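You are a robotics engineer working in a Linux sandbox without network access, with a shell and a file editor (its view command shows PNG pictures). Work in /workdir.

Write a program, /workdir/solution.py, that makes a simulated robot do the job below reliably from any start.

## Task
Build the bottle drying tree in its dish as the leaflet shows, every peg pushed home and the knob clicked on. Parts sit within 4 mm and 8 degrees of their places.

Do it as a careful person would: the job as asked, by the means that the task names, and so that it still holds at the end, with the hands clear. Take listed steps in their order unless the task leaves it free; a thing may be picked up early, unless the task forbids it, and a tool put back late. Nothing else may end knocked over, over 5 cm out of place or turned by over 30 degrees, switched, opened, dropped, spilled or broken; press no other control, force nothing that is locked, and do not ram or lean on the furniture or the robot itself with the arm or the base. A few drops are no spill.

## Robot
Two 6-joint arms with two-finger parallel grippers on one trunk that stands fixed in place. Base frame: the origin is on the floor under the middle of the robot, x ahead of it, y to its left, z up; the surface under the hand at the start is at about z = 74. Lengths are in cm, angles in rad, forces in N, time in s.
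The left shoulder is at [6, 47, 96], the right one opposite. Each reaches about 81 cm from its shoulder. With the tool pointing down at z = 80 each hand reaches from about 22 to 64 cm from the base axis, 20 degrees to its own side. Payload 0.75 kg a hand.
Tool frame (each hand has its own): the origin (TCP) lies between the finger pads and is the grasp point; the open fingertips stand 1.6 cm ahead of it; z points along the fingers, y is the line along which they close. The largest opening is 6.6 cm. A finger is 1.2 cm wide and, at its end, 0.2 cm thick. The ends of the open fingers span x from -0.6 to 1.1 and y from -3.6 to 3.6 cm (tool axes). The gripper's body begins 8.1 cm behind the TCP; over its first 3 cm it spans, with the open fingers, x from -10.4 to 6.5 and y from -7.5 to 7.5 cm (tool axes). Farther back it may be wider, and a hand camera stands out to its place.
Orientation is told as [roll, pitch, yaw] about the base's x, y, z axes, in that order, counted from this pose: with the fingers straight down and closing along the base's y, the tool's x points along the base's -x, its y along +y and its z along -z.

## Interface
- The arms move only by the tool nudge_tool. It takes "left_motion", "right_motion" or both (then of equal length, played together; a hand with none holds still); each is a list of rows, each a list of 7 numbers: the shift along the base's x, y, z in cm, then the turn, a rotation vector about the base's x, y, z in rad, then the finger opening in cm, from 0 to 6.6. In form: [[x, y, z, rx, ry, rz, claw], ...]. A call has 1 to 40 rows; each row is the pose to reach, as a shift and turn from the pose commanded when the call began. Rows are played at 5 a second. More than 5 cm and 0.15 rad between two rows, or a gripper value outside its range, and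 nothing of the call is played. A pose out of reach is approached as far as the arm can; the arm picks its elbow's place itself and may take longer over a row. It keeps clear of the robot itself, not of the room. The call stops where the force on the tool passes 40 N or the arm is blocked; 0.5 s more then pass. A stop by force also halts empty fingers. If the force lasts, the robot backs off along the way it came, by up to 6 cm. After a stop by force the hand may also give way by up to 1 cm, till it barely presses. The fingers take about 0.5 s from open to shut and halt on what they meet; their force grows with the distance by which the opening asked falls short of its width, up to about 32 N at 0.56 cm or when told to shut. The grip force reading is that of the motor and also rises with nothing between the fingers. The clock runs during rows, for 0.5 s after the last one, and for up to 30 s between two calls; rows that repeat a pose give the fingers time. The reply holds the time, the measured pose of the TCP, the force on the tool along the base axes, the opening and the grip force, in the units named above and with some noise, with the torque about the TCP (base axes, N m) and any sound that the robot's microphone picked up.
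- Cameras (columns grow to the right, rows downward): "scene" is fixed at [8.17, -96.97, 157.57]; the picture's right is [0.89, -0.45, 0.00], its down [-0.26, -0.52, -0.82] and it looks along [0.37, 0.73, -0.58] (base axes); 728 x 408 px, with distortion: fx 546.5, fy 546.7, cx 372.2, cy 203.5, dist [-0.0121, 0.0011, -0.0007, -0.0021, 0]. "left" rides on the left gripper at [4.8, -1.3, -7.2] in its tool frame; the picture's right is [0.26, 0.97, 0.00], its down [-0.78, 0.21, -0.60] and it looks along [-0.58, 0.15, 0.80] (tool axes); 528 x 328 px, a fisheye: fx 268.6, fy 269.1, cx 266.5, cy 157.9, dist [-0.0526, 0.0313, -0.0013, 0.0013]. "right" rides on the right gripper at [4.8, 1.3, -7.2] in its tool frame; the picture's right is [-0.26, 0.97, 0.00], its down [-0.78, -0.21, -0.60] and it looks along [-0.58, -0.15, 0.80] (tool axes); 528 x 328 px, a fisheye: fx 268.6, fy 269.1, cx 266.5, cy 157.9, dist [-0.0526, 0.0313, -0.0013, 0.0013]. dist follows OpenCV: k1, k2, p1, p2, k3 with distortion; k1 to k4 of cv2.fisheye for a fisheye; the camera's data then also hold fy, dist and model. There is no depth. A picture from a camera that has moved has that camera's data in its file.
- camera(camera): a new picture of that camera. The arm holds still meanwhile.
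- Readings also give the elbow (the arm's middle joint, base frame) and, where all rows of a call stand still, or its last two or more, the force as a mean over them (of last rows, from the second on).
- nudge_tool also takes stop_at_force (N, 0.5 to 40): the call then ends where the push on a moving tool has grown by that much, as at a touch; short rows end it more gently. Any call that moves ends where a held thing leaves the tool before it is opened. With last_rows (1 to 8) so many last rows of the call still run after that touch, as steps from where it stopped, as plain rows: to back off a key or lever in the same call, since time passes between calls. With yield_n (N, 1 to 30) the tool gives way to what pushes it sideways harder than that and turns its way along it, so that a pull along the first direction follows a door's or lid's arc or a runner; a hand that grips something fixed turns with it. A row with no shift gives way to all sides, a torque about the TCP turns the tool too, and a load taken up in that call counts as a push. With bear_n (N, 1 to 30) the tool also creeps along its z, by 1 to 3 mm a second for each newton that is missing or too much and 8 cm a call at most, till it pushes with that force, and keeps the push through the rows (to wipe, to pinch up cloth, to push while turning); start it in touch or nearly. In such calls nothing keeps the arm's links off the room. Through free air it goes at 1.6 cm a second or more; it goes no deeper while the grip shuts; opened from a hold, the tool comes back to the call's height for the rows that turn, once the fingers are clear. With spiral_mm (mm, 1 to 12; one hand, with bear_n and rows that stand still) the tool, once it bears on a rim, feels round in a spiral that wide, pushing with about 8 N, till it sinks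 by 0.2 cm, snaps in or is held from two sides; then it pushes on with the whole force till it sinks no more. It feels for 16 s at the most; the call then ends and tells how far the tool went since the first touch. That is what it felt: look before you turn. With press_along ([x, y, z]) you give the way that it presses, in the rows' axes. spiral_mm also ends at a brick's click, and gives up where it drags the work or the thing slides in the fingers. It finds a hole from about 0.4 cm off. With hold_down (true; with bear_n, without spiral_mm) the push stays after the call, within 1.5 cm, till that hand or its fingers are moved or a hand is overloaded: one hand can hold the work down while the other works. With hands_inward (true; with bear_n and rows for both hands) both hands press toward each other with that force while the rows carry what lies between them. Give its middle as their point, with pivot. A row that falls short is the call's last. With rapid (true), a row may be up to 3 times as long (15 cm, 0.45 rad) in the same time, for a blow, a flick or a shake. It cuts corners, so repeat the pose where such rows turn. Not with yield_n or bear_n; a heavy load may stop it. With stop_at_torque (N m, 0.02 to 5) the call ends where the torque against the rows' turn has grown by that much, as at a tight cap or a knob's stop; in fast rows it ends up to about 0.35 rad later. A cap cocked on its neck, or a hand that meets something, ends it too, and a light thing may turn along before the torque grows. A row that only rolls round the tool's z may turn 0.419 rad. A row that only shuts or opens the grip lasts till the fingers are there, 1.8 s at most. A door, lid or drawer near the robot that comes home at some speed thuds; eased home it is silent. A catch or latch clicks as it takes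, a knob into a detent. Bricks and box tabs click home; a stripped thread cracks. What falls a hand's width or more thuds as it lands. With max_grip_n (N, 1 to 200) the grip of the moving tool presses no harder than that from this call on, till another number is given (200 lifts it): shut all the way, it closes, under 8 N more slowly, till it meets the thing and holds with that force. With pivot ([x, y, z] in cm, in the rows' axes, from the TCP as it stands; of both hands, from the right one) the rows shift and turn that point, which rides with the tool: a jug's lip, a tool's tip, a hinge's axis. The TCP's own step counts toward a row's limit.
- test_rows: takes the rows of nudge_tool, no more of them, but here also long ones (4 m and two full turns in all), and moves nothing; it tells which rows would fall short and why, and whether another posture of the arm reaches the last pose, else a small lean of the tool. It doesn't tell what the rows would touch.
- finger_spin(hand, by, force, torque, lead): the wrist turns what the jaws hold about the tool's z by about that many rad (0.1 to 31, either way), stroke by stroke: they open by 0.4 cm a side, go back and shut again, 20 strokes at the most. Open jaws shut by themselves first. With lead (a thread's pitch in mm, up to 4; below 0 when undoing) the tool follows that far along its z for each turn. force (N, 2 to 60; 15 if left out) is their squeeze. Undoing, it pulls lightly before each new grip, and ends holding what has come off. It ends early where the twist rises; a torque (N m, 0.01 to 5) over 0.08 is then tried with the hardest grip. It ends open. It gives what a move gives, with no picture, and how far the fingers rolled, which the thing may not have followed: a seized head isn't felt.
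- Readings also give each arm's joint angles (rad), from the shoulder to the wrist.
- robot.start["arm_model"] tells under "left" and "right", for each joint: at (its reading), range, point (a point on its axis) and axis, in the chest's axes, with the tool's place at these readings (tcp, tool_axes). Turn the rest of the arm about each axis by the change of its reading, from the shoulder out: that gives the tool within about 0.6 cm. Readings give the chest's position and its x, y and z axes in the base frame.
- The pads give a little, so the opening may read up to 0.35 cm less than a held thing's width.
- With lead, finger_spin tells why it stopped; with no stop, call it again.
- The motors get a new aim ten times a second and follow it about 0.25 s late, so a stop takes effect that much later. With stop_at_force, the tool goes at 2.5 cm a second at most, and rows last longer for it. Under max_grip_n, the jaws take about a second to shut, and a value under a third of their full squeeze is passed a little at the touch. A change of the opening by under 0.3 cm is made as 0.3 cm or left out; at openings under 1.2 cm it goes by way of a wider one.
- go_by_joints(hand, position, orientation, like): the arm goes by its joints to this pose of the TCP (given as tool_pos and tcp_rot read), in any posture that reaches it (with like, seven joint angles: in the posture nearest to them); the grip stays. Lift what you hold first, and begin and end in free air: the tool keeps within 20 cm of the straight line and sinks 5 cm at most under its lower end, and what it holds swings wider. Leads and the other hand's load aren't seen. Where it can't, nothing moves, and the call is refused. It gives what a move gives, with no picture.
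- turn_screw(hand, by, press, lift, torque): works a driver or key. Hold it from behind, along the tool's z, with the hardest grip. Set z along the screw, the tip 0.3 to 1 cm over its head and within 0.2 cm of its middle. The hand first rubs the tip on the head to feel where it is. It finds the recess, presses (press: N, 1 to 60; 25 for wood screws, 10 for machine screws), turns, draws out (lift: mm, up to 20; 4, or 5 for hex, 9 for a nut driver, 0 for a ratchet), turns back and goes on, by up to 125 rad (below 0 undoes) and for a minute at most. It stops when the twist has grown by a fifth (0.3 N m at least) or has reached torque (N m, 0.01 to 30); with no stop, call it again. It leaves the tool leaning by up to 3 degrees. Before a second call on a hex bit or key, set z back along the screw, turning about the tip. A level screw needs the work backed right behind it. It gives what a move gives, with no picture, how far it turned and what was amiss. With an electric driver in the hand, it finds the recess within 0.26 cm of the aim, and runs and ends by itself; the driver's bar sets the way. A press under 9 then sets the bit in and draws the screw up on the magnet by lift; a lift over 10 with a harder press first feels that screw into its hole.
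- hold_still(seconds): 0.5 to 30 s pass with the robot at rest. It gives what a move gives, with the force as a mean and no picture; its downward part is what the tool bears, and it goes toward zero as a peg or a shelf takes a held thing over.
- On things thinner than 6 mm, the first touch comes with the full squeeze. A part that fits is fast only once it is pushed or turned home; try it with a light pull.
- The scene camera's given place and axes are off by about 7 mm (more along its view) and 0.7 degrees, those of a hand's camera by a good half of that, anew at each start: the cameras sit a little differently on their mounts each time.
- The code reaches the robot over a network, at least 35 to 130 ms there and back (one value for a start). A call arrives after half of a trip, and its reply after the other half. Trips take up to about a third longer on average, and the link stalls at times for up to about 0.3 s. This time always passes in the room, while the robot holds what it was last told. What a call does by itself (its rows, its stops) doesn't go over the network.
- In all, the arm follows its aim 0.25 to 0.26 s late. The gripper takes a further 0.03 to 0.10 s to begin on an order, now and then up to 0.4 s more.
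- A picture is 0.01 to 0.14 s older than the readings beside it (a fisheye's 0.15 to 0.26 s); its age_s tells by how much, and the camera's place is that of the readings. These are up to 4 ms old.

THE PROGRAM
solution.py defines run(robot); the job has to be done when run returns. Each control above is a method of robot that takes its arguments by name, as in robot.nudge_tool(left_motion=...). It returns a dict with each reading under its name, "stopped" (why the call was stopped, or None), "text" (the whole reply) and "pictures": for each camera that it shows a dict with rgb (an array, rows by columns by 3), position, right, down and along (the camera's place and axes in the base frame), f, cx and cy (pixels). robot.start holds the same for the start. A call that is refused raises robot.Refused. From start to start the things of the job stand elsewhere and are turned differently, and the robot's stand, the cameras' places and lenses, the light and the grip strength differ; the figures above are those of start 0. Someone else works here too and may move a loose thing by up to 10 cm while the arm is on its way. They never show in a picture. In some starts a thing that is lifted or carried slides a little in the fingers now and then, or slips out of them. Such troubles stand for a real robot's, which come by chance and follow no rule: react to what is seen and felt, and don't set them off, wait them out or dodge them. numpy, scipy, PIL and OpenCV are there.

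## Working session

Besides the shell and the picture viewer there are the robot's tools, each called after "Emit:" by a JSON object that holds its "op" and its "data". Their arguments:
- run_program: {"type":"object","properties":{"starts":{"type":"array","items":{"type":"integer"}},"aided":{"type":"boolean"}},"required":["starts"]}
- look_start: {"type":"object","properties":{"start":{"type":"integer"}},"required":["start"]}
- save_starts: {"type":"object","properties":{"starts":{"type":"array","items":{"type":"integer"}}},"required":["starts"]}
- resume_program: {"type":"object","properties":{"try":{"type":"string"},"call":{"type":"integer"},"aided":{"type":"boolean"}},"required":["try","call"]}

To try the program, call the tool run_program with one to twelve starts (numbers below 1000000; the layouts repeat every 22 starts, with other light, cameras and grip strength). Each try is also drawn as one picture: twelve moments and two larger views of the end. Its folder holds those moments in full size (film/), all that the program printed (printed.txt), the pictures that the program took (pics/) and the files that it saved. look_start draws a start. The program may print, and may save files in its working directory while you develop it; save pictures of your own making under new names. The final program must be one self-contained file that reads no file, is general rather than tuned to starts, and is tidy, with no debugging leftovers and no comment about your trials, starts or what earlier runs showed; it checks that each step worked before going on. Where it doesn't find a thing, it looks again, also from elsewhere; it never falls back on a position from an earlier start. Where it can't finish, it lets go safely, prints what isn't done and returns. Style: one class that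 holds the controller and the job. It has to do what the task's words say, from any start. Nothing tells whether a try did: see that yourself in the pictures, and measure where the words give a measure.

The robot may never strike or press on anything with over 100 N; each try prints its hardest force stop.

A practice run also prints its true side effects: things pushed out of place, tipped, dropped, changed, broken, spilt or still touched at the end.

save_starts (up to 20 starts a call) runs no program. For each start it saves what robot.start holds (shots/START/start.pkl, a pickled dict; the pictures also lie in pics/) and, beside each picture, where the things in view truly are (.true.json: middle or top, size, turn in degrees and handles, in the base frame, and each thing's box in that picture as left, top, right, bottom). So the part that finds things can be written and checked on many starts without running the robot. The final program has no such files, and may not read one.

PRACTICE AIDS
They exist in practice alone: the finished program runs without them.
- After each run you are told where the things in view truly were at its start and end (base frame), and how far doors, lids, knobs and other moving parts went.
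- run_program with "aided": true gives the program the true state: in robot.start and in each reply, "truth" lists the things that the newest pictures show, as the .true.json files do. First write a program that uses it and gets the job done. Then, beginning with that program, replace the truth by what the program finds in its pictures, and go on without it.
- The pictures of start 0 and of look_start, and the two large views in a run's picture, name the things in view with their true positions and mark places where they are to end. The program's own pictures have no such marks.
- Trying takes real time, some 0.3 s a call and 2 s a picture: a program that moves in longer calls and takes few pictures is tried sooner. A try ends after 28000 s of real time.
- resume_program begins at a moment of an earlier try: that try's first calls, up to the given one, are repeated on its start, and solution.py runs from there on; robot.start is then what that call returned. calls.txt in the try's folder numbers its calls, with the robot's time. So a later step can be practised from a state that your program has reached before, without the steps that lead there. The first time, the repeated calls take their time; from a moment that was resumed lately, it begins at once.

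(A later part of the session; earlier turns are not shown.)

```bash
cd /workdir && cat src/00_head.py src/10_arms.py
```

```text
"""Builds the bottle drying tree: three hubs with four pegs each, the cup and the knob.

Lengths are in cm, angles in rad and forces in N. Poses are 4 x 4 matrices in the base frame.
"""
from itertools import product
from types import SimpleNamespace as Record

import cv2
import numpy as np
from scipy.spatial.distance import cdist
from scipy.spatial.transform import Rotation

HANDS = ("left", "right")
UP = np.array([0.0, 0.0, 1.0])
FINGERS_DOWN = np.diag([-1.0, 1.0, -1.0])
QUARTER = np.pi / 2
STILL = np.eye(4)

# The arms.
JOINT_SIGN = {"left": -1.0, "right": 1.0}
UPPER_ARM = np.array([5.955, 0.0, 30.0])
FOREARM = 30.0
HAND_LENGTH = 19.97
JOINT_LOW = np.array([-3.0, -1.75, 0.5, -2.95, 0.16, -2.95])
JOINT_HIGH = np.array([3.0, 1.17, 3.0, 2.95, 2.12, 2.95])
DEAD_BAND = np.array([0.006, 0.012, 0.010, 0.002, 0.005, 0.006])
DITHER = DEAD_BAND * [1, 1, -1, 1, 1, 1]
TREMBLE = (1.3, 1.3, -1.2, -1.2, 1.0, 1.0, -0.8, -0.8, 0.0)
TRIM_GAIN = np.array([0.5, 0.5, 0.45, 0.3, 0.4, 0.3])
SAG = np.array([0.0, 4.2e-4, 2.8e-4, 1e-3, 0.0, 0.0])
STIFFNESS = np.array([7000, 26000, 22000, 3000, 7500, 2000])
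NO_PUSH = np.zeros(3)
OPEN = 6.6
PAD = np.array([0.3, 0.0, 0.8])

# The room that things take up, as balls (x, y, z, radius).
FINGER_BALLS = np.array([(0, 0.1, 1.3, 0.35), (0.75, 0.1, 1.3, 0.35), (-0.2, 0.3, 0.3, 0.45), (0.7, 0.3, 0.3, 0.45),
                         (-0.5, 0.7, -1, 0.7), (0.7, 0.7, -1, 0.7), (-0.8, 1.2, -2.4, 0.9), (0.8, 1.2, -2.4, 0.9),
                         (-0.8, 3, -4.3, 1.4), (0.8, 3, -4.3, 1.4), (-1, 1.4, -4.5, 1.3), (1, 1.4, -4.5, 1.3),
                         (0, 2.4, -6.8, 2.5)])
BODY_BALLS = np.array([(0, -4.5, -10.2, 3), (0, 4.5, -10.2, 3), (0, 0, -11.5, 4), (4.7, -1, -9, 2.3), (4.7, 1, -9, 2.3),
                       (-7.8, 0, -10.2, 3), (-4.5, 0, -12, 3.3), (0, 0, -16, 3.8)])
PLATFORM = np.array([18.2, 83.3])
LEAFLET_SLANT = 0.45

# The kit.
BOARD = 75.0
POST_HALF = 0.8
POST_HEIGHT = 1.62
DISH_SEAT = 2.6
HUB_SEAT = 5.38
CUP_SEAT = 3.5
SOCKET_SLANT = 0.715
SOCKET_MOUTH = np.array([3.21, 0.0, 3.42])
PEG_LENGTH = 8.2
PEG_COLLAR = 2.3
SOCKET_DEPTH = 1.9
HOLE_HALF = 0.85
STACK = ("dish", "hub", "hub", "hub", "cup", "knob")

# How each kind is handled: the height at which it is gripped, with which leans of the hand and which opening, the
# width that the grip then reads, and how far the hand backs off; the way that the part goes onto its seat, and
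# the pushes for that.
LEANS = (0.0, 0.17, 0.35, 0.5, 0.65, 0.8, 1.0)
STROKE_LEANS = LEANS + (0.73, 0.87)
LYING = 0.7
KIT = {
    "dish": Record(count=1),
    "peg": Record(count=12, height=4.1, leans=LEANS[:4], opening=3.2, width=1.05, retreat=7.0,
                  way=2.0, pushes=range(3, 25, 3)),
    "hub": Record(count=3, height=6.65, leans=LEANS, opening=2.9, width=1.49, retreat=4.5,
                  way=1.6, pushes=(0, 2, 4)),
    "cup": Record(count=1, height=4.1, leans=LEANS, opening=2.6, width=0.85, retreat=4.5,
                  way=1.6, pushes=(0, 2, 4)),
    "knob": Record(count=1, height=2.3, leans=LEANS, opening=4.4, width=2.87, retreat=5.0,
                   way=1.3, pushes=range(3, 34, 3)),
    "holder": Record(count=12),
}
FALLEN_LEANS = {"peg": (), "hub": LEANS[3:] + (1.15, 1.35), "cup": LEANS[3:] + (1.15,), "knob": LEANS[3:] + (1.15, 1.35)}
# Makeshift grips on a fallen part: where the pads meet it (heading, radius, height), with which leans and opening,
# the width that the grip then reads, and its cost. A peg held near its plug leaves room for a grip from its tip.
MAKESHIFT = {
    "peg": [((0, 0, height), np.linspace(0.97, 2.17, 5), 2.4, 1.05, cost)
            for height, cost in ((1.0, 0.3), (3.9, 0.0), (4.8, 2.0), (5.9, 2.2), (7.0, 2.4))],
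    "hub": [((QUARTER / 2, 0, 0.7), np.linspace(1.85, np.pi, 7), 5.0, 3.28, 0.0),
            ((0, 2.85, 3.0), np.linspace(0.4, 2.8, 9), 3.3, 1.72, 0.0)],
    "cup": [((0, 0, 0.8), np.linspace(1.6, np.pi, 8), 5.0, 3.28, 0.0)],
    "knob": [((0, 0, 0.55), np.linspace(1.6, np.pi, 8), 3.5, 1.85, 0.0)],
}
ENTERED = 0.24
FIRM = 0.7
HOME = 0.3
KEY_PLAY = 0.05
RISE = (0.0, 0.6, 1.0)
PAIR_HEADINGS = np.radians(np.arange(60, 121, 10))
PEG_SPINS = np.linspace(-1.2, 1.2, 7)
PLAY = {"hub": [0.006, 0.006, 0.035, 0.05, 0.05, 0.02], "cup": [0.006, 0.006, 0.001, 0.05, 0.05, 0.02],
        "peg": [0.015, 0.015, 0.001, 0.04, 0.04, 0.1], "knob": [0.015, 0.015, 0.001, 0.04, 0.04, 0.1]}
# The tries at a seat: how far aside each one aims, and the push under which the part has to enter.
FEELERS = (((0, 0), 6), ((0, 0), 6), ((0, 0), 9), ((0.22, 0), 9), ((-0.22, 0), 9), ((0, 0.22), 9), ((0, -0.22), 9),
           ((0, 0), 15))


def unit(v):
    v = np.asarray(v, float)
    return v / np.linalg.norm(v)


def sideways(vector, direction):
    return np.linalg.norm(np.cross(vector, direction))


def turn(vector):
    return cv2.Rodrigues(np.asarray(vector, float))[0]


def turn_of(matrix):
    return Rotation.from_matrix(matrix).as_rotvec()


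def about_y(angle):
    c, s = np.cos(angle), np.sin(angle)
    return np.array([[c, 0.0, s], [0.0, 1.0, 0.0], [-s, 0.0, c]])


def about_z(angle):
    c, s = np.cos(angle), np.sin(angle)
    return np.array([[c, -s, 0.0], [s, c, 0.0], [0.0, 0.0, 1.0]])


def pose(rotation=np.eye(3), place=(0.0, 0.0, 0.0)):
    frame = np.eye(4)
    frame[:3, :3], frame[:3, 3] = rotation, place
    return frame


def inverse(frame):
    return pose(frame[:3, :3].T, -frame[:3, :3].T @ frame[:3, 3])


def carry(frame, points):
    return np.asarray(points, float) @ frame[:3, :3].T + frame[:3, 3]


def shifted(frame, shift):
    return pose(frame[:3, :3], frame[:3, 3] + shift)


def nudged(frame, twist):
    """The frame turned about its own origin by twist[:3] and shifted by twist[3:]."""
    return pose(turn(twist[:3]) @ frame[:3, :3], frame[:3, 3] + twist[3:])


def twist_between(start, end):
    return np.r_[turn_of(end[:3, :3] @ start[:3, :3].T), end[:3, 3] - start[:3, 3]]


def heading(frame):
    return np.arctan2(frame[1, 0], frame[0, 0])


def tilt_of(frame):
    return np.arccos(np.clip(frame[2, 2], -1, 1))


def wrapped(angle, period=2 * np.pi):
    return (angle + period / 2) % period - period / 2


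def hand_turn(yaw, lean=0.0):
    """Fingers down, then leant to point outwards along the heading yaw."""
    return about_z(yaw) @ about_y(-lean) @ FINGERS_DOWN


def raised(frame, height):
    """The frame shifted along its own z."""
    return shifted(frame, frame[:3, 2] * height)


def spun(frame, angle):
    """The frame turned about its own z."""
    return frame @ pose(about_z(angle))


def swing_about(frame, angle):
    """The motion that turns things about the plumb line through a frame's origin."""
    return pose(about_z(angle), frame[:3, 3] - about_z(angle) @ frame[:3, 3])


def hold_at(yaw, radius, height, lean, roll=0.0):
    """The tool's pose in the frame of a part that it grips, the hand leaning to the side on which the pads are."""
    rotation = hand_turn(yaw, lean) @ about_z(roll)
    return pose(rotation, about_z(yaw) @ [-radius, 0, height] - rotation @ PAD)


def usual_grip(kind, lean, shift=0.0):
    """A grip from above; a hub is gripped by the flats of its post."""
    kit, (yaw, radius) = KIT[kind], (QUARTER / 2, -0.35 * lean) if kind == "hub" else (0.0, 0.0)
    return Record(hold=hold_at(yaw, radius, kit.height + shift, lean), lean=lean, opening=kit.opening, width=kit.width,
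                  cost=0.6 * lean + shift, makeshift=False)


def makeshift_grips(rows):
    """Grips that only serve to pass a part on to the other hand."""
    return [Record(hold=hold_at(*point, lean, roll), lean=lean, opening=opening, width=width, cost=cost, makeshift=True)
            for point, leans, opening, width, cost in rows for lean in leans for roll in (0, np.pi)]


def takeover_grips(kind):
    """Grips on a part in the other hand; a peg held by its tip is taken near its plug and then passed back."""
    if kind != "peg":
        return [usual_grip(kind, lean) for lean in (0.35, 0.65)]
    return ([usual_grip(kind, lean, shift) for lean in (0.0, 0.35) for shift in (0.0, 1.0, 1.7, 2.1)]
            + makeshift_grips([((0, 0, 1.0), (1.6, 2.1), KIT[kind].opening, KIT[kind].width, 8.0)]))


def spins(kind, count=16):
    """Turns about a part's axis after which it has the same shape."""
    return [pose(about_z(angle)) for angle in np.linspace(0, 2 * np.pi, 4 if kind == "hub" else count, endpoint=False)]


def middle_of(kind, frame):
    return carry(frame, UP * BOUNDS[kind][0])


def lever(arm):
    """The matrix that gives the twist at the end of a lever arm from that at its root."""
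    return np.block([[np.eye(3), np.zeros((3, 3))], [np.cross(np.eye(3), arm).T, np.eye(3)]])


def both(rotation):
    """The matrix that turns both halves of a twist."""
    return np.kron(np.eye(2), rotation)


def fan(doubt, step):
    """Angles to either side that cover a doubt."""
    angles = np.arange(0, min(3 * doubt, 0.8) + 1e-6, step)
    return np.r_[-angles[:0:-1], angles]


def placed(frame, balls):
    return np.c_[carry(frame, balls[:, :3]), balls[:, 3]]


def gap_between(balls, others):
    return (cdist(balls[:, :3], others[:, :3]) - balls[:, 3:] - others[:, 3]).min(initial=np.inf)


def shadowed(points, balls):
    """Which points lie in or behind one of the balls, seen from the origin."""
    ranges = np.linalg.norm(points, axis=1)[:, None]
    ahead = points @ balls[:, :3].T / ranges
    return ((ahead > 0) & (ahead < ranges) & ((balls[:, :3] ** 2).sum(1) - ahead ** 2 < balls[:, 3] ** 2)).any(1)


def ring(count, radius, height, size):
    return [(radius * np.cos(a), radius * np.sin(a), height, size) for a in np.arange(count) * 2 * np.pi / count]


def lathe(profile, rings, outlines, frame=np.eye(4), dome=None):
    """A solid of revolution; rings and outlines number the corners and sides that show as edges.

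    A dome on its top is given by its radius, its rise, its middle's height and the latitude at which it begins.
    """
    if dome:
        radius, rise, height, first = dome
        profile = profile + [(radius * np.cos(a), height + rise * np.sin(a)) for a in np.linspace(first, QUARTER, 20)]
    profile = np.array(profile, float)
    low = profile[:, 1].min() - 0.1
    polygon = np.vstack([profile, profile[::-1] * [-1, 1]])
    cells = np.round((polygon + [0.2, -low]) * 50).astype(np.int32)
    section = np.zeros((cells[:, 1].max() + 5, cells[:, 0].max() + 5), np.uint8)
    cv2.fillPoly(section, [cells], 1)
    section = cv2.erode(section, np.ones((3, 3), np.uint8))[:, 10:] > 0
    return Record(round=True, profile=profile, rings=rings, outlines=outlines, frame=frame, dome=dome,
                  low=low, section=section)


def square_post(height, yaw):
    return Record(round=False, frame=pose(about_z(yaw), UP * height))


def contains(solid, points):
    x, y, z = np.moveaxis(carry(inverse(solid.frame), points), -1, 0)
    if solid.round:
        rows, columns = solid.section.shape
        return solid.section[np.clip(((z - solid.low) * 50 + 0.5).astype(int), 0, rows - 1),
                             np.minimum((np.hypot(x, y) * 50 + 0.5).astype(int), columns - 1)]
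    side = np.maximum(abs(x), abs(y))
    return ((side < POST_HALF - 0.02) & (z > -0.1) & (z < POST_HEIGHT - 0.02)
            & (side + z < POST_HALF + POST_HEIGHT - 0.18))


def edges(solid, eye, step):
    """Points on the creases of a solid and on its outline from the eye, with their tangents."""
    eye = carry(inverse(solid.frame), eye)
    points, tangents = [], []

    def line(a, b, tangent):
        count = max(1, int(np.linalg.norm(b - a) / step))
        points.append(a + (np.arange(count)[:, None] + 0.5) / count * (b - a))
        tangents.append(np.tile(tangent, (count, 1)))

    if solid.round:
        for r, z in solid.profile[list(solid.rings)]:
            a = np.linspace(0, 2 * np.pi, int(np.clip(2 * np.pi * r / step, 10, 140)), endpoint=False)
            points.append(np.c_[r * np.cos(a), r * np.sin(a), np.full(len(a), z)])
            tangents.append(np.c_[-np.sin(a), np.cos(a), np.zeros(len(a))])
        for k in solid.outlines:
            (r0, z0), (r1, z1) = solid.profile[k:k + 2]
            out, up = unit([z1 - z0, r0 - r1])
            cosine = (out * r0 + up * (z0 - eye[2])) / (out * np.hypot(*eye[:2]) + 1e-9)
            if abs(cosine) < 0.97:
                for side in (-1, 1):
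                    spin = about_z(np.arctan2(eye[1], eye[0]) + side * np.arccos(cosine))
                    line(spin @ [r0, 0, z0], spin @ [r1, 0, z1], spin @ [-up, 0, out])
        if solid.dome:
            radius, rise, height, first = solid.dome
            scale = np.array([radius, radius, rise])
            sight = (eye - height * UP) / scale
            a = np.linspace(0, 2 * np.pi, int(2 * np.pi * radius / step), endpoint=False)
            spokes = np.c_[np.cos(a), np.sin(a)] @ np.linalg.svd(sight[None])[2][1:]
            rim = sight / (sight @ sight) + spokes * np.sqrt(max(1 - 1 / (sight @ sight), 0))
            points.append((rim * scale + height * UP)[rim[:, 2] > np.sin(first)])
            tangents.append(np.cross(unit(sight), spokes)[rim[:, 2] > np.sin(first)] * scale / radius)
    else:
        h, top, neck = POST_HALF, POST_HALF - 0.15, POST_HEIGHT - 0.15
        for k in range(4):
            spin = about_z(k * QUARTER)
            for a, b in (([h, -h, 0], [h, h, 0]), ([h, h, 0], [h, h, neck]),
                         ([h, -h, neck], [h, h, neck]),
                         ([top, -top, POST_HEIGHT], [top, top, POST_HEIGHT])):
                line(spin @ a, spin @ b, unit(spin @ b - spin @ a))
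    if not points:
        return np.zeros((0, 3)), np.zeros((0, 3))
    return carry(solid.frame, np.vstack(points)), np.vstack(tangents) @ solid.frame[:3, :3].T


def hole_edges(_):
    """Points round the square hole in a cup's underside, with their tangents."""
    side = np.c_[np.full(12, HOLE_HALF), np.linspace(-0.7, 0.7, 12), np.zeros(12)]
    spins = [about_z(k * QUARTER) for k in range(4)]
    return np.vstack([side @ spin.T for spin in spins]), np.repeat([spin[:, 1] for spin in spins], 12, axis=0)


def socket_frame(k):
    """The mouth of a hub's socket in the hub's frame, z pointing out of it."""
    return pose(about_z(k * QUARTER)) @ pose(about_y(SOCKET_SLANT), SOCKET_MOUTH)


SHAPES = {
    "dish": [lathe([(0, 0), (8.6, 0), (9.48, 2.31), (8.96, 2.31), (8.05, 0.79), (3.0, 0.79), (2.03, DISH_SEAT),
                    (0, DISH_SEAT)], (2, 3, 4, 5, 6), (1, 5)), square_post(DISH_SEAT, 0.0)],
    "hub": [lathe([(0, 0), (1.7, 0), (1.7, HUB_SEAT - 0.03), (0, HUB_SEAT - 0.03)], (1, 2), (1,)),
            square_post(HUB_SEAT, QUARTER / 2)]
           + [lathe([(0, -3), (0.92, -3), (0.92, 0), (0.61, 0), (0.61, -2), (0, -2)], (2, 3), (1,),
                    socket_frame(k)) for k in range(4)],
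    "peg": [lathe([(0, 0), (0.56, 0), (0.56, PEG_COLLAR), (0.875, PEG_COLLAR), (0.875, 2.6), (0.6, 2.6)],
                  (1, 3, 4), (1, 5), dome=(0.6, 0.6, PEG_LENGTH - 0.6, 0))],
    "holder": [lathe([(0.7, 0), (1.07, 0), (1.07, 1.55), (0.7, 1.55), (0.7, 0)], (1, 2), (1,))],
    "cup": [lathe([(0, 0), (1.7, 0), (1.7, 1.9), (2.7, 2.0), (2.98, 3.78), (2.72, 3.78), (2.48, 2.22), (0.49, 2.22),
                   (0.49, 4.7), (0.4, 4.8), (0, 4.8)], (1, 4, 5, 6, 7, 9), (1, 3, 7))],
    "knob": [lathe([(0, 0), (0.99, 0), (0.99, 1.37)], (1,), (1,), dome=(1.5, 1.255, 2.31, -0.85))],
}

BALLS = {
    "dish": np.array(ring(32, 8.6, 1.4, 1.1) + [(0, 0, 1.2, 2.4), (0, 0, 3.3, 1.1)]),
    "hub": np.array(ring(4, 2.8, 2.95, 1.15) + [(0, 0, 1.5, 1.8), (0, 0, 3.8, 1.8), (0, 0, 6.1, 1.1)]),
    "peg": np.array([(0, 0, z, 0.65) for z in np.linspace(0.6, 7.6, 9)] + [(0, 0, 2.45, 0.85)]),
    "holder": np.array([(0, 0, 0.8, 1.25)]),
    "cup": np.array(ring(10, 2.2, 3.0, 0.9) + [(0, 0, 1.4, 1.8), (0, 0, 4.2, 0.65)]),
    "knob": np.array([(0, 0, 0.9, 1.1), (0, 0, 2.2, 1.5)]),
}

# Seeing.
WOBBLE = 0.002
GAMMA = 2.2
GAZE = unit([-0.25, 0.0, 1.0])
GLANCE = (-0.3, 0.8, 0.0)
SIGHT_STEPS = np.r_[0.08, 0.16, 0.26, np.arange(0.4, 4, 0.14), np.arange(4, 19, 0.3)]
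BOUNDS = {"dish": (1.5, 9.5), "hub": (3.5, 4.2), "peg": (4.1, 4.3), "holder": (0.8, 1.4), "cup": (2.6, 3.4),
          "knob": (1.9, 2.2)}
FOOTPRINT = {"dish": 9.4, "hub": 3.2, "peg": 1.1, "holder": 1.1, "cup": 2.6, "knob": 1.4}
COLOUR = {"dish": "red", "hub": "red", "peg": "pale", "cup": "teal", "knob": "pale"}
CONVINCING = 0.72
# Places beside the dish at which the board shows, and its usual shade: log green over red, and log green.
BARE_BOARD = np.array([(x, y, 0) for x in range(-8, 9, 2) for y in range(-34, 35, 2) if abs(y) > 11], float)
BOARD_SHADE = (-0.28, 4.78)
# How a standing part and a fallen one stand out: rings (height, radius) within it, and the gap to a ring around it.
STANDING = {"dish": ([(1.0, 7.5), (1.0, 4.0)], 3.5), "hub": ([(1.0, 1.2), (3.0, 1.2), (5.0, 1.2)], 3.5),
            "cup": ([(3.6, 2.2), (2.5, 1.0)], 1.6), "knob": ([(2.3, 0.9)], 1.3),
            "peg": ([(3.0, 0.2), (4.5, 0.2), (6.0, 0.2), (7.5, 0.2)], 1.1)}
FALLEN = {"hub": ([(2.5, 1.2)], 3.8), "cup": ([(2.3, 1.2)], 2.8), "knob": ([(1.3, 0.8)], 1.8),
          "peg": ([(0.7, 0.2)], 1.1)}
# The tilts in which a part comes to rest, be it on its side or across the board's edge.
TILTS = {"hub": (1.15, 2.1), "cup": (0.37, 1.1, 1.4, 2.77), "knob": (1.35, 3.1), "peg": (0.0, 1.62)}
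CIRCUIT = ((0.0, 0.2, 21), (0.8, 0.4, 16), (-0.6, 0.5, 14), (0.2, 0.0, 12))
DISH_GUESSES = ((46, 0), (38, 8), (38, -8), (54, 8), (54, -8))
BOARD_SPOTS = ((45, -30), (45, 30), (30, -14), (30, 14), (54, -16), (54, 16), (28, 0), (32, -34), (32, 34),
               (56, -36), (56, 36), (42, -14), (42, 14), (60, 0), (22, -20), (22, 20), (44, -44), (44, 44))
SHOW_PLACES = np.array(list(product((30, 37, 44), (-16, -8, 0, 8, 16), (104, 110))), float)


def resting(kind, tilt):
    """The pose in which a tilted part lies on the floor with its middle over the origin."""
    rotation = about_y(tilt) @ about_z(QUARTER / 2 * (kind == "hub"))
    lowest = (BALLS[kind][:, :3] @ rotation[2] - BALLS[kind][:, 3]).min()
    return pose(rotation, [-BOUNDS[kind][0] * np.sin(tilt), 0, -lowest])


def rests(kind):
    """All poses in which a part may have come to rest."""
    return [pose(about_z(yaw)) @ resting(kind, tilt) for tilt in TILTS[kind]
            for yaw in np.linspace(0, 2 * np.pi, int(11 * BOUNDS[kind][1] * np.sin(tilt)) + 1, endpoint=False)]


class Trouble(Exception):
    """A step that did not work."""


class TreeBuilder:
    """Controls both arms, keeps track of the parts, and does the job."""

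    def __init__(self, robot):
        self.robot = robot
        self.reading = robot.start
        self.clicked = False
        self.arms = {hand: self.new_arm(hand, 21 * k) for k, hand in enumerate(HANDS)}
        kinds = [kind for kind, entry in KIT.items() for _ in range(entry.count)]
        self.parts = [self.new_part(kind, 42 + 6 * k) for k, kind in enumerate(kinds)]
        self.dish = self.parts[0]
        self.built = []
        self.failed = []
        self.site = None
        self.lag = 0.0
        self.barred = 0
        self.idle = 0
        spread = np.r_[0.012, 0.015, 0.02, 0.035, 0.035, 0.035, [WOBBLE] * 6, [0.006] * 3, [0.4] * 3, 0.3, 0.3, 0.5]
        self.doubt = np.diag(np.r_[spread, spread, np.zeros(6 * len(kinds))] ** 2)

    def new_arm(self, hand, slot):
        """errors: joint offsets, their passing wobble, the camera's turn and shift, the base's shift."""
        start = self.robot.start
        shoulder = np.add(start["chest position"], start["arm_model"][hand]["point"][1])
        tool = self.read_pose(hand)
        return Record(name=hand, slot=slot, shoulder=shoulder, sign=JOINT_SIGN[hand], aim=tool,
                      mount=inverse(tool) @ self.given_camera(start["pictures"][hand]), errors=np.zeros(21),
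                      seen_at=None, pads_seen=[], knows_fingers=False, calibrated=False, trim=np.zeros(6),
                      shades=[BOARD_SHADE], opening=OPEN, load=None, way_out=None)

    @staticmethod
    def new_part(kind, slot):
        """state: missing, glimpsed (from one place), loose, held or built. astray: it may have fallen over."""
        return Record(slot=slot, kind=kind, state="missing", frame=np.eye(4), seen_from=None, misses=0, sought=False,
                      astray=kind == "cup", rack=kind == "peg", keyed=kind == "hub", parent=None, seat=None,
                      proud=0.0, pressings=0, collar=0.0)

    def other(self, arm):
        return self.arms["left" if arm.name == "right" else "right"]

    # ---------------------------------------------------------------- kinematics

    @staticmethod
    def chain(arm, q):
        """The tool's pose, and each joint's axis and a point on it."""
        waist = about_z(arm.sign * q[0])
        upper = waist @ about_y(q[1])
        fore = upper @ about_y(q[2])
        roll = fore @ about_z(arm.sign * q[3])
        hand = roll @ about_y(q[4])
        elbow = arm.shoulder + upper @ UPPER_ARM
        wrist = elbow + FOREARM * fore[:, 2]
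        tool = pose(hand @ about_z(arm.sign * q[5]), wrist + HAND_LENGTH * hand[:, 2])
        axes = np.array([arm.sign * UP, waist[:, 1], waist[:, 1], arm.sign * fore[:, 2], roll[:, 1],
                         arm.sign * hand[:, 2]])
        return tool, axes, np.array([arm.shoulder, arm.shoulder, elbow, wrist, wrist, wrist])

    def jacobian(self, arm, q, point=None):
        """Turn and shift of a point of the tool for each joint's motion."""
        tool, axes, pivots = self.chain(arm, q)
        point = tool[:3, 3] if point is None else point
        return np.vstack([axes.T, np.cross(axes, point - pivots).T])

    @staticmethod
    def solve(arm, tool):
        """Joint angles for a pose, elbow up; a pose beyond reach gives the stretched arm."""
        wrist = tool[:3, 3] - HAND_LENGTH * tool[:3, 2] - arm.shoulder
        upper, kink = np.linalg.norm(UPPER_ARM), np.arctan2(UPPER_ARM[0], UPPER_ARM[2])
        bend = np.arccos(np.clip((wrist @ wrist - upper ** 2 - FOREARM ** 2) / (2 * upper * FOREARM), -1, 1))
        waist = np.arctan2(wrist[1], wrist[0])
        lift = (np.arctan2(np.hypot(*wrist[:2]), wrist[2]) - kink
                - np.arctan2(FOREARM * np.sin(bend), upper + FOREARM * np.cos(bend)))
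        rest = (about_z(waist) @ about_y(lift + bend + kink)).T @ tool[:3, :3]
        return np.array([arm.sign * waist, lift, bend + kink, arm.sign * np.arctan2(rest[1, 2], rest[0, 2]),
                         np.arccos(np.clip(rest[2, 2], -1, 1)), arm.sign * np.arctan2(rest[2, 1], -rest[2, 0])])

    def joints_for(self, arm, tool):
        """The joint readings at which the tool truly has this pose."""
        return self.solve(arm, shifted(tool, -arm.errors[18:])) - arm.errors[:6] - arm.errors[6:12]

    def true_tool(self, arm, q):
        return shifted(self.chain(arm, q + arm.errors[:6] + arm.errors[6:12])[0], arm.errors[18:])

    def read_pose(self, hand):
        angles = Rotation.from_euler("xyz", self.reading[hand + "_tcp_rot"]).as_matrix()
        return pose(angles @ FINGERS_DOWN, self.reading[hand + "_tool_pos"])

    def joints(self, arm):
        return self.solve(arm, self.read_pose(arm.name))

    def tool(self, arm):
        return self.true_tool(arm, self.joints(arm))

    def width(self, arm):
        return self.reading[arm.name + "_width"]

    # ---------------------------------------------------------------- motion

    def note(self, reply):
        """Keeps the newest readings, and whether the knob was last heard to go on or to come off."""
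        self.reading, heard = reply, str(reply.get("heard"))
        self.clicked = (self.clicked or "snap" in heard or "click" in heard) and "pop" not in heard

    def play(self, paths, **options):
        """Plays joint aims, given for each hand's name, as rows. False if the call was cut short."""
        count = max(len(path) for path in paths.values())
        for first in range(0, count, 40):
            rows, aims = {}, {}
            for hand, path in paths.items():
                arm, rows[hand + "_motion"] = self.arms[hand], []
                for k in range(first, min(count, first + 40)):
                    aims[hand] = self.chain(arm, path[min(k, len(path) - 1)])[0]
                    twist = twist_between(arm.aim, aims[hand]).tolist()
                    rows[hand + "_motion"].append(twist[3:] + twist[:3] + [float(arm.opening)])
            self.note(self.robot.nudge_tool(**rows, **options))
            for hand in paths:
                self.arms[hand].aim = aims[hand]
            if self.reading["stopped"] or "out of reach" in self.reading["text"]:
                for hand in paths:
                    self.take_aim(self.arms[hand])
                return False
        return True

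    def take_aim(self, arm):
        """Makes the commanded pose known by sending the arm to where it is."""
        q = self.joints(arm)
        arm.aim = self.chain(arm, self.aim_for(arm, q))[0]
        angles = Rotation.from_matrix(arm.aim[:3, :3] @ FINGERS_DOWN).as_euler("xyz")
        try:
            self.note(self.robot.go_by_joints(hand=arm.name, position=arm.aim[:3, 3].tolist(),
                                              orientation=angles.tolist(), like=np.insert(q, 2, 0).tolist()))
        except self.robot.Refused:
            arm.aim = self.read_pose(arm.name)

    def aimed(self, arm):
        return self.solve(arm, arm.aim)

    def between(self, arm, start, end, pace):
        """Joint aims from start to end, the start left out, with rows of at most pace cm."""
        count = int(abs(end - start).max() / 0.15) + 1
        while True:
            path = [start + (end - start) * k / count for k in range(count + 1)]
            tools = [self.chain(arm, q)[0] for q in path]
            twists = np.array([twist_between(a, b) for a, b in zip(tools, tools[1:])])
            excess = max(np.linalg.norm(twists[:, :3], axis=1).max() * 28,
                         np.linalg.norm(twists[:, 3:], axis=1).max()) / pace
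            if excess <= 1:
                return path[1:]
            count = max(count + 1, int(count * excess))

    def perform(self, paths):
        """Plays joint aims and checks that the arms got through with what they hold."""
        complete = self.play(paths)
        for arm in self.arms.values():
            if arm.load and self.width(arm) < arm.load.grip.width / 2:
                self.lose(arm)
                raise Trouble("a part slipped out of the fingers")
        if not complete:
            raise Trouble("an arm was stopped on its way")

    def through(self, aims, pace=3.5):
        """Moves through joint aims, given for each hand's name."""
        paths = {}
        for hand, stations in aims.items():
            path = [self.aimed(self.arms[hand])]
            for q in stations:
                path += self.between(self.arms[hand], path[-1], q, pace)
            paths[hand] = path[1:] + path[-1:]
        self.perform(paths)

    def aim_for(self, arm, q, push=NO_PUSH):
        """The aim that holds the soft joints at q against their weight, with the tool pushing by a force."""
        tool, axes, pivots = self.chain(arm, q)
        weight = np.cross(axes, (tool[:3, 3] + pivots[3]) / 2 - pivots)[:, 2]
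        return q + SAG * weight + arm.trim + np.cross(axes, tool[:3, 3] - pivots) @ push / STIFFNESS

    def leading(self, arm, tools):
        """Aims for closely spaced true poses; each joint's aim leads it by its friction."""
        q, aims = self.joints(arm), []
        stations = [self.joints_for(arm, tool) for tool in tools]
        ways = np.clip((self.aimed(arm) - self.aim_for(arm, q)) / DEAD_BAND, -1, 1)
        for previous, q in zip([q] + stations, stations):
            ways = np.clip(ways + (q - previous) / 0.004, -1, 1)
            aims.append(self.aim_for(arm, q) + DEAD_BAND * ways)
        return aims

    def slide(self, goals, step=1.0):
        """Moves tools along straight lines; goals are pairs of an arm and a true pose."""
        aims = {}
        for arm, goal in goals:
            start = self.tool(arm)
            twist = twist_between(start, goal)
            count = int(max(np.linalg.norm(twist[3:]), 25 * np.linalg.norm(twist[:3])) / step) + 1
            aims[arm.name] = self.leading(arm, [nudged(start, twist * k / count) for k in range(1, count + 1)])
        self.through(aims)

    def shake(self, moves, sizes=TREMBLE):
        """Makes short moves (arm, true pose, push) with the aims trembling, which frees the joints of friction."""
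        shares = np.minimum(np.arange(1, len(sizes) + 1) / (0.6 * len(sizes)), 1)
        paths = {}
        for arm, goal, push in moves:
            start, end = self.aimed(arm), self.aim_for(arm, self.joints_for(arm, goal), push)
            paths[arm.name] = [start + (end - start) * share + DITHER * size for share, size in zip(shares, sizes)]
        self.perform(paths)

    def inch(self, goals):
        """Makes a short step in free air, and trims the aims so that the next step like it is more exact."""
        self.shake([(arm, goal, NO_PUSH) for arm, goal in goals])
        for arm, goal in goals:
            arm.trim = np.clip(arm.trim + TRIM_GAIN * (self.joints_for(arm, goal) - self.joints(arm)), -0.03, 0.03)

    def relax(self, arms):
        """Ends a push without pulling."""
        self.shake([(arm, self.tool(arm), NO_PUSH) for arm in arms], np.zeros(6))

    def grip(self, arms, opening):
        for arm in arms:
            arm.opening = opening
        self.play({arm.name: [self.aimed(arm)] * 2 for arm in arms})
```

```bash
cd /workdir && cat src/15_room.py src/25_survey.py
```

```text
    # ---------------------------------------------------------------- room

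    def those(self, kind=None, *states):
        return [part for part in self.parts if kind in (None, part.kind) and part.state in states]

    def unfound(self):
        return [part for part in self.those(None, "missing", "glimpsed") if part.kind != "holder"]

    def lying(self, kind):
        return [part for part in self.those(kind, "loose") if tilt_of(part.frame) > LYING]

    def ready_pegs(self):
        return [peg for peg in self.those("peg", "loose", "held") if peg not in self.lying("peg")]

    def in_hand(self, arm):
        """The held part's pose in the tool's frame."""
        return self.true_mount(arm) @ arm.load.frame

    def place_of(self, part):
        for arm in self.arms.values():
            if arm.load and arm.load.part is part:
                return self.tool(arm) @ self.in_hand(arm)
        return part.frame

    def obstacles(self, skip=(), motion=STILL):
        """The balls of all standing parts, after a motion of the tree."""
        balls = [np.zeros((0, 4))]
        for part in self.those(None, "glimpsed", "loose", "built"):
            frame = motion @ part.frame if part.state == "built" or part is self.dish else part.frame
            if part not in skip:
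                balls += [placed(frame, BALLS[kind]) for kind in [part.kind] + ["holder"] * part.rack]
        return np.vstack(balls)

    def arm_balls(self, arm, q, opening, laden=False):
        tool, _, pivots = self.chain(arm, q + arm.errors[:6])
        finger = FINGER_BALLS + [0, opening / 2, 0, 0]
        balls = [finger, finger * [1, -1, 1, 1], BODY_BALLS]
        if laden and arm.load:
            balls.append(placed(self.in_hand(arm), BALLS[arm.load.part.kind]))
        forearm = np.c_[np.linspace(pivots[3], pivots[2], 6), np.full(6, 3.8)]
        return np.vstack([placed(tool, np.vstack(balls)), forearm]) + [*arm.errors[18:], 0]

    def headroom(self, balls, floor=BOARD):
        """The least distance of balls from the floor, the leaflet and the robot's platform."""
        x, _, z, radius = balls.T
        leaflet = (self.leaflet_foot() - x) * np.cos(LEAFLET_SLANT) + (z - BOARD) * np.sin(LEAFLET_SLANT)
        beyond = balls[:, [0, 2]] - PLATFORM
        platform = np.linalg.norm(np.maximum(beyond, 0), axis=1) + np.minimum(beyond.max(1), 0)
        return (np.min([z - floor, leaflet, platform], 0) - radius).min()

    @staticmethod
    def strain(q):
        """Grows as the joints near their limits or the arm its full stretch."""
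        margin = np.minimum(q - JOINT_LOW, JOINT_HIGH - q)
        return np.inf if margin.min() < 0 else (np.maximum(1 - margin / 0.45, 0) ** 2).sum() * 2

    def effort(self, arm, tools, opening, obstacles, least=0.25, floor=BOARD, laden=False):
        """How awkward and how cramped the worst of these poses is; infinite if one cannot be taken."""
        joints = [self.joints_for(arm, tool) for tool in tools]
        strain = max(map(self.strain, joints))
        if strain == np.inf:
            return np.inf
        balls = np.vstack([self.arm_balls(arm, q, opening, laden) for q in joints])
        gap = min(gap_between(balls, obstacles), self.headroom(balls, floor))
        if balls[:, 0].min() < PLATFORM[0] + 8:
            as_read = Record(**{**vars(arm), "errors": np.zeros(21)})
            gap = min([gap] + [self.headroom(self.arm_balls(as_read, q, opening), 0) for q in joints])
        return np.inf if gap < least else strain + 2 * max(1 - (gap - least) / 1.5, 0) ** 2

    def safe_floor(self):
        """Hands keep above the tallest part while there is one whose place is not known."""
        return BOARD + (PEG_LENGTH if self.unfound() else 0)

    def parking(self, arm):
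        return pose(hand_turn(0.3 * arm.sign), (28, -35 * arm.sign, 100))

    def route(self, arm, goal):
        """Joint angles that lead clear of everything to a pose, or None."""
        other = self.other(arm)
        theirs = self.arm_balls(other, self.joints(other), self.width(other), True) + [0, 0, 0, 1]
        obstacles, floor = np.vstack([self.obstacles(), theirs]), self.safe_floor()
        opening = max(arm.opening, self.width(arm))

        def gaps(q):
            balls = self.arm_balls(arm, q, opening, True)
            lowest = (balls[:, 2] - balls[:, 3]).min()
            return np.array([gap_between(balls, obstacles), self.headroom(balls), lowest - floor])

        def moved(q, twist):
            return np.clip(self.joints_for(arm, nudged(self.true_tool(arm, q), twist)), JOINT_LOW, JOINT_HIGH)

        def lifted(q, height):
            inward = unit((arm.shoulder - self.true_tool(arm, q)[:3, 3]) * [1, 1, 0])
            return moved(q, np.r_[0, 0, 0, height * (UP + 0.3 * inward)])

        start, end = self.joints(arm), self.joints_for(arm, goal)
        ends = [(self.true_tool(arm, q)[:3, 3], gaps(q) - 0.3) for q in (start, end)]

        def free(q, margin):
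            """Each gap has to reach the margin, but may narrow towards an end that is cramped itself."""
            place, widening = self.true_tool(arm, q)[:3, 3], margin / np.array([12, 12, 3])
            needs = [least + widening * np.linalg.norm(place - point) for point, least in ends]
            return all(gaps(q) > np.minimum(np.minimum(*needs), margin))

        def passable(stations, margin):
            return all(free(q, margin) for a, b in zip(stations, stations[1:]) for q in self.between(arm, a, b, 1.5))

        detours = [[]] + [[lifted((start + end) / 2, height)] for height in (5, 10)]
        detours += [[lifted(start, a), lifted(end, b)]
                    for a, b in ((4, 4), (10, 4), (4, 10), (10, 10), (16, 5), (5, 16), (18, 18))]
        for detour in detours:
            if passable([start, *detour, end], 1.8):
                return [*detour, end]
        chance, paths = np.random.default_rng(0), ([[start]], [[end]])
        for k in range(600):
            own, theirs, margin = paths[k % 2], paths[1 - k % 2], max(1.8 - k / 300, 0.6)
            path = own[chance.integers(len(own))]
            path = path + [moved(path[-1], chance.normal([0, 0, 0, -1, 0, 3], [0.12] * 3 + [3] * 3))]
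            if passable(path[-2:], margin):
                own.append(path)
                rest = theirs[chance.integers(len(theirs))]
                if passable([path[-1], rest[-1]], margin):
                    return (path + rest[::-1])[::1 - 2 * (k % 2)][1:]
        return None

    def travel(self, arm, goal):
        """Moves to a pose through free air; the other arm, if it is idle, makes room there and on the way."""
        other = self.other(arm)
        room = gap_between(self.arm_balls(arm, self.joints_for(arm, goal), OPEN, True),
                           self.arm_balls(other, self.joints(other), OPEN, True))
        if other.way_out is not None:
            stations = self.route(arm, goal) if room > 0 else None
        else:
            stations = self.route(arm, goal) if room > 9 else None
        if stations is None and other.way_out is None:
            aside = self.route(other, self.parking(other))
            if aside:
                self.through({other.name: [self.aim_for(other, q) for q in aside]})
                stations = self.route(arm, goal)
        if stations is None:
            raise Trouble("there is no free way for the arm")
        arm.trim *= np.exp(-abs(stations[-1] - self.joints(arm)).max())
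        ways = np.clip((stations[-1] - [self.joints(arm), *stations][-2]) / 0.02, -1, 1)
        aims = [self.aim_for(arm, q) for q in stations]
        self.through({arm.name: aims[:-1] + [aims[-1] + DEAD_BAND * ways] * 2})

    def bearing(self, arm, point):
        return np.arctan2(*(point - arm.shoulder)[1::-1])

    def vantage(self, arm, target, swing, lean, distance, avoid):
        """A pose near the wanted one from which the hand's camera sees a place, past what it holds; or None."""
        gaze = unit(GAZE + np.multiply(GLANCE, [1, -np.sign(arm.mount[1, 3]), 1]) * bool(arm.load))
        obstacles, floor, best = np.vstack([self.obstacles(), *avoid]), self.safe_floor(), (np.inf, None)
        changes = sorted((abs(a) + 1.5 * abs(b) + 1.2 * c, a, b, c) for a in (0, 0.3, -0.3, 0.7, -0.7, 1.3, -1.3)
                         for b in (0, 0.2, -0.2, 0.45, -0.45) for c in (0, 0.3, 0.7, 1.2))
        for cost, a, b, c in changes:
            if cost >= best[0]:
                break
            rotation = hand_turn(self.bearing(arm, target) + swing + a, min(lean + b, 1.15))
            tool = pose(rotation, target - rotation @ gaze * distance * (1 + c))
            cost += 0.5 * self.effort(arm, [tool], OPEN, obstacles, 2.0, floor, True)
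            if cost < best[0]:
                best = (cost, tool)
        return best[1]

    # ---------------------------------------------------------------- finding the parts

    def watch(self, arm):
        """Takes a picture and updates all that it shows; the view's "found" lists the parts that it confirms.

        A peg alone says little about the tree's pose, so the tree's pegs are fitted only after one of its hubs.
        """
        view = self.look(arm)
        if not arm.knows_fingers and view.width > 5:
            arm.knows_fingers = self.find_fingers(view)
        self.note_board(view)
        view.found = [arm.load.part] if arm.load and self.track_load(view) else []
        eye = self.camera(view)[:3, 3]
        near = [(np.linalg.norm(part.frame[:3, 3] - eye), part)
                for part in self.those(None, "glimpsed", "loose", "built")]
        twigs = self.those("peg", "built")
        for distance, part in sorted(near, key=lambda entry: (entry[1] in twigs, entry[0] / BOUNDS[entry[1].kind][1])):
            if part.kind == "holder" or distance > 30 + 2 * FOOTPRINT[part.kind]:
                continue
            if part in twigs and not any(found in self.built for found in view.found if found.state != "held"):
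                continue
            if part.kind == "peg" and tilt_of(part.frame) > LYING and part.frame[2, 3] < BOARD + 3:
                self.sort_ends(view, part)
            if self.track(view, part):
                view.found.append(part)
                if part.state == "glimpsed" and np.linalg.norm(eye - part.seen_from) > 4:
                    part.state, part.sought, part.astray = "loose", False, tilt_of(part.frame) > 0.1
                if part.state != "built" and not self.plausible(part.kind, middle_of(part.kind, part.frame), part):
                    part.state = "missing"
            elif part.misses >= 2 and part.state != "built":
                part.state = "missing"
            elif part.misses >= 2 and part.kind == "hub":
                part.misses = 0
                self.loosen(self.dish, 0.3, 0.3)
        other = self.other(arm)
        if other.load and other.load.part.kind != "peg" and other.way_out is not None:
            self.track(view, other.load.part)
        self.discover(view)
        return view

    def leaflet_foot(self):
        """The leaflet stands behind the pegs' holders and the dish."""
        holders = sorted(part.frame[0, 3] for part in self.those(None, "loose") if part.rack or part.kind == "holder")
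        return max([50.0, self.dish.frame[0, 3] + FOOTPRINT["dish"]] + [x + 8.5 for x in holders[-2:-1]])

    def plausible(self, kind, place, skip=None):
        """Whether a part could be at a place: near the dish, not in another of its kind, nor in the leaflet."""
        twin = any(np.linalg.norm((middle_of(kind, part.frame) - place) * [1, 1, 0.15]) < FOOTPRINT[kind]
                   for part in self.those(kind, "glimpsed", "loose") if part is not skip)
        ahead, aside, _ = place - self.dish.frame[:3, 3]
        near = ahead < 22 and abs(aside) < 55
        return kind == "dish" or near and not twin and (kind == "peg" or place[0] < self.leaflet_foot() - 1)

    def vacant(self, kind, place, margin, skip=None):
        return all(np.linalg.norm(part.frame[:2, 3] - place[:2]) > FOOTPRINT[kind] + FOOTPRINT[part.kind] + margin
                   for part in self.those(None, "glimpsed", "loose")
                   if part is not skip and (kind, part.kind) != ("peg", "holder"))

    def discover(self, view):
        """Looks for missing parts in a picture, and for those that are astray also lying down."""
        eye = self.camera(view)[:3, 3]
        for kind in COLOUR if view.arm.calibrated else ["dish"]:
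            for place in self.spot(view, kind, STANDING)[:10] if self.those(kind, "missing") else ():
                missing = self.those(kind, "missing")
                if missing and self.vacant(kind, place, -1.0) and self.plausible(kind, place):
                    part = min(missing, key=lambda part: np.linalg.norm(part.frame[:3, 3] - place))
                    self.try_place(view, part, pose(about_z(heading(part.frame)), place))
            for part in [part for part in self.those(kind, "missing") if part.astray and kind in FALLEN][:1]:
                places = self.spot(view, kind, FALLEN)
                hidden = shadowed(1.03 * (places + UP - eye), self.obstacles() - [*eye, -0.3])
                part.rack = False
                for place in [place for place in places[~hidden]
                              if np.linalg.norm(place - eye) < 36 and place[0] < self.leaflet_foot()][:3]:
                    if part.state == "missing" and self.plausible(kind, place):
                        self.try_place(view, part, self.likeliest_rest(view, part, place))

    def try_place(self, view, part, frame):
        """Takes a missing part as glimpsed if its edges show near a pose."""
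        before, part.frame, camera = part.frame, frame, self.camera(view)
        part.keyed = part.kind == "hub" or part is self.dish and bool(self.built)
        self.forget(part)
        fit = self.fit_part(view, part, 1.2 + FOOTPRINT[part.kind] / 4)
        if fit and fit.count >= 30 and fit.share > CONVINCING and fit.surprise < 20:
            place = middle_of(part.kind, camera @ nudged(inverse(camera) @ frame, fit.twist))
            if self.plausible(part.kind, place) if tilt_of(frame) > LYING else self.vacant(part.kind, place, -0.5):
                self.absorb(fit.slope, fit, fit.noise * 16)
                self.loosen(part, 0.1, 1.0)
                part.state, part.misses, part.collar, part.seen_from = "glimpsed", 0, 0.0, camera[:3, 3]
                return
        part.frame = before
        self.loosen(part, 0, 0)

    def inspect(self, arm, target, swing=0.0, lean=0.3, distance=14.0, avoid=()):
        """Goes and looks at a place, keeping clear of some more balls. None if the arm cannot get to a vantage."""
        tool = self.vantage(arm, np.asarray(target, float), swing * arm.sign, lean, distance, avoid)
        if tool is None:
            return None
        if not arm.load:
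            arm.opening = OPEN
        try:
            self.travel(arm, tool)
        except Trouble:
            return None
        return self.watch(arm)

    def expect(self, arms, parts):
        """Looks from where the arms are and makes sure that one of these parts is in its place."""
        root = self.dish if parts[0] in self.built else parts[0]
        for _ in range(2):
            if [part for arm in arms for part in self.watch(arm).found if part in parts]:
                return
            self.loosen(root, 0.8, 0.3)
        root.state = "missing"
        raise Trouble(f"the {parts[0].kind} is not where it was")

    def calibrate(self, arm):
        """Learns an arm's errors by looking at the dish from several sides."""
        self.travel(self.other(arm), self.parking(self.other(arm)))
        sightings = 0
        for k, (swing, lean, distance) in enumerate(CIRCUIT * 3):
            target = DISH_GUESSES[k % len(DISH_GUESSES)] if self.dish.state == "missing" else self.dish.frame[:2, 3]
            view = self.inspect(arm, [*target, BOARD + 2], swing, lean, distance)
            sightings += bool(view and self.dish in view.found)
            arm.calibrated = sightings >= 2
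            if sightings >= 3 and arm.knows_fingers:
                return
        raise Trouble("the dish is not to be seen")

    def nearest_arm(self, place):
        return min(self.arms.values(), key=lambda arm: np.linalg.norm((place - arm.shoulder)[:2]) + 15 * bool(arm.load))

    def confirm(self, part):
        """Has a closer look at a part that was glimpsed."""
        for swing in (0.0, 0.5, -0.4):
            target = carry(part.frame, 3 * UP)
            if part.state == "glimpsed":
                self.inspect(self.nearest_arm(target), target, swing)
        if part.state == "glimpsed":
            part.state = "missing"

    def search(self):
        """Looks over the board, first where missing parts were last; what is still missing then counts as astray."""
        spots = [np.array([x, y, BOARD + 3]) for x, y in BOARD_SPOTS]
        last = [part.frame[:3, 3] for part in self.unfound() if part.seen_from is not None]
        spots = sorted(spots, key=lambda spot: cdist([spot], last).min()) if last else spots
        spots = [place + 3 * UP for place in last[:2]] + spots
        for part in self.unfound():
            part.sought = True
        for k in range(3 * len(spots)):
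            if self.those(None, "glimpsed"):
                self.confirm(self.those(None, "glimpsed")[0])
            elif self.unfound() and spots:
                target = spots.pop(0)
                self.inspect(self.nearest_arm(target), target, (0, 0.5, -0.4)[k % 3], 0.3, 19)
        for part in self.unfound():
            part.sought, part.astray = part.astray, True

    def wake(self):
        """Learns what the first pictures tell of the hands, and takes over the arms."""
        for arm in self.arms.values():
            view = self.new_view(arm, self.robot.start["pictures"][arm.name], self.width(arm))
            arm.knows_fingers = self.find_fingers(view)
            self.take_aim(arm)

    def key_dish(self):
        """Finds which way the dish's post faces; two views have to agree."""
        dish, earlier = self.dish, []
        for swing in (0.0, 0.6, -0.5, 0.3, -0.9, 0.9):
            view = self.inspect(self.nearest_arm(dish.frame[:3, 3]), dish.frame[:3, 3] + 3 * UP, swing, 0.1, 8)
            if not view or dish not in view.found:
                continue
            post = self.outliner(view, dish, SHAPES["dish"][1:])
            spin = self.key_spin(view, inverse(self.camera(view)) @ dish.frame, post)
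            if spin is None:
                continue
            if any(abs(wrapped(spin - other, QUARTER)) < 0.1 for other in earlier):
                dish.frame, dish.keyed = spun(dish.frame, spin), True
                self.loosen(dish, 0, 0.06)
                self.track(view, dish)
                return
            earlier.append(spin)
        raise Trouble("the dish's post is not to be made out")

    def exposure(self, place):
        """The cost of holding a part up at a place; it is least over the bare board to either side of the dish."""
        ahead, aside, height = place - self.dish.frame[:3, 3]
        return 0.1 * np.hypot(ahead + 6, abs(aside) - 17) + 0.02 * height

    def showings(self, arm):
        """Pairs of poses, best first, in which one hand shows the cup's underside to the other's camera."""
        other, obstacles, found = self.other(arm), self.obstacles(), []
        for place, yaw, lean in product(SHOW_PLACES, (1.0, 1.4), (1.2, 1.5)):
            rotation = hand_turn(yaw * arm.sign, lean)
            tool = pose(rotation, place - rotation @ self.in_hand(arm)[:3, 3])
            cost = self.effort(arm, [tool], 0, obstacles, 4.5) + self.exposure(place)
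            if cost == np.inf:
                continue
            shown = np.vstack([obstacles, self.arm_balls(arm, self.joints_for(arm, tool), 1, True)])
            for its_yaw, its_lean in product((1.2, 1.6), (0.9, 1.2, 1.5)):
                rotation = hand_turn(its_yaw * other.sign, its_lean)
                eye = pose(rotation, place - rotation @ [-4, 0, 5])
                slant = np.arccos((eye @ other.mount)[:3, 2] @ (tool @ self.in_hand(arm))[:3, 2])
                found.append((cost + self.effort(other, [eye], OPEN, shown, 1.5) + 4 * slant ** 2, tool, eye))
        return [entry[1:] for entry in sorted(found, key=lambda entry: entry[0]) if entry[0] < np.inf]

    def key_cup(self, arm):
        """Finds which way the square hole under the held cup faces; two views have to agree."""
        other, cup, earlier = self.other(arm), arm.load.part, []
        other.opening = OPEN
        for tool, eye in self.showings(arm)[:5]:
            self.travel(arm, tool)
            self.watch(arm)
            arm.way_out = tool
            self.travel(other, eye)
            view = self.look(other)
            frame, outline = inverse(self.camera(view)) @ self.place_of(cup), self.outliner(view, cup)
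            spread = np.diag(np.repeat([0.03, 0.6], 3) ** 2)
            guess, _ = self.sweep(view, outline, frame, spread, np.zeros((1, 6)))
            fit = self.align(view, outline, frame, spread, (5, 3.5, 2.5, 2, 2), guess)
            spin = self.key_spin(view, nudged(frame, fit.twist), hole_edges) if fit and fit.share > 0.4 else None
            if spin is None:
                continue
            agreeing = [angle for angle in earlier if abs(wrapped(spin - angle, QUARTER)) < 0.15]
            if agreeing:
                spin -= wrapped(spin - agreeing[0], QUARTER) / 2
                arm.load.frame, arm.load.taken = spun(arm.load.frame, spin), spun(arm.load.taken, spin)
                cup.keyed = True
                self.travel(other, self.parking(other))
                return
            earlier.append(spin)
        raise Trouble("the hole under the cup is not to be made out")
```

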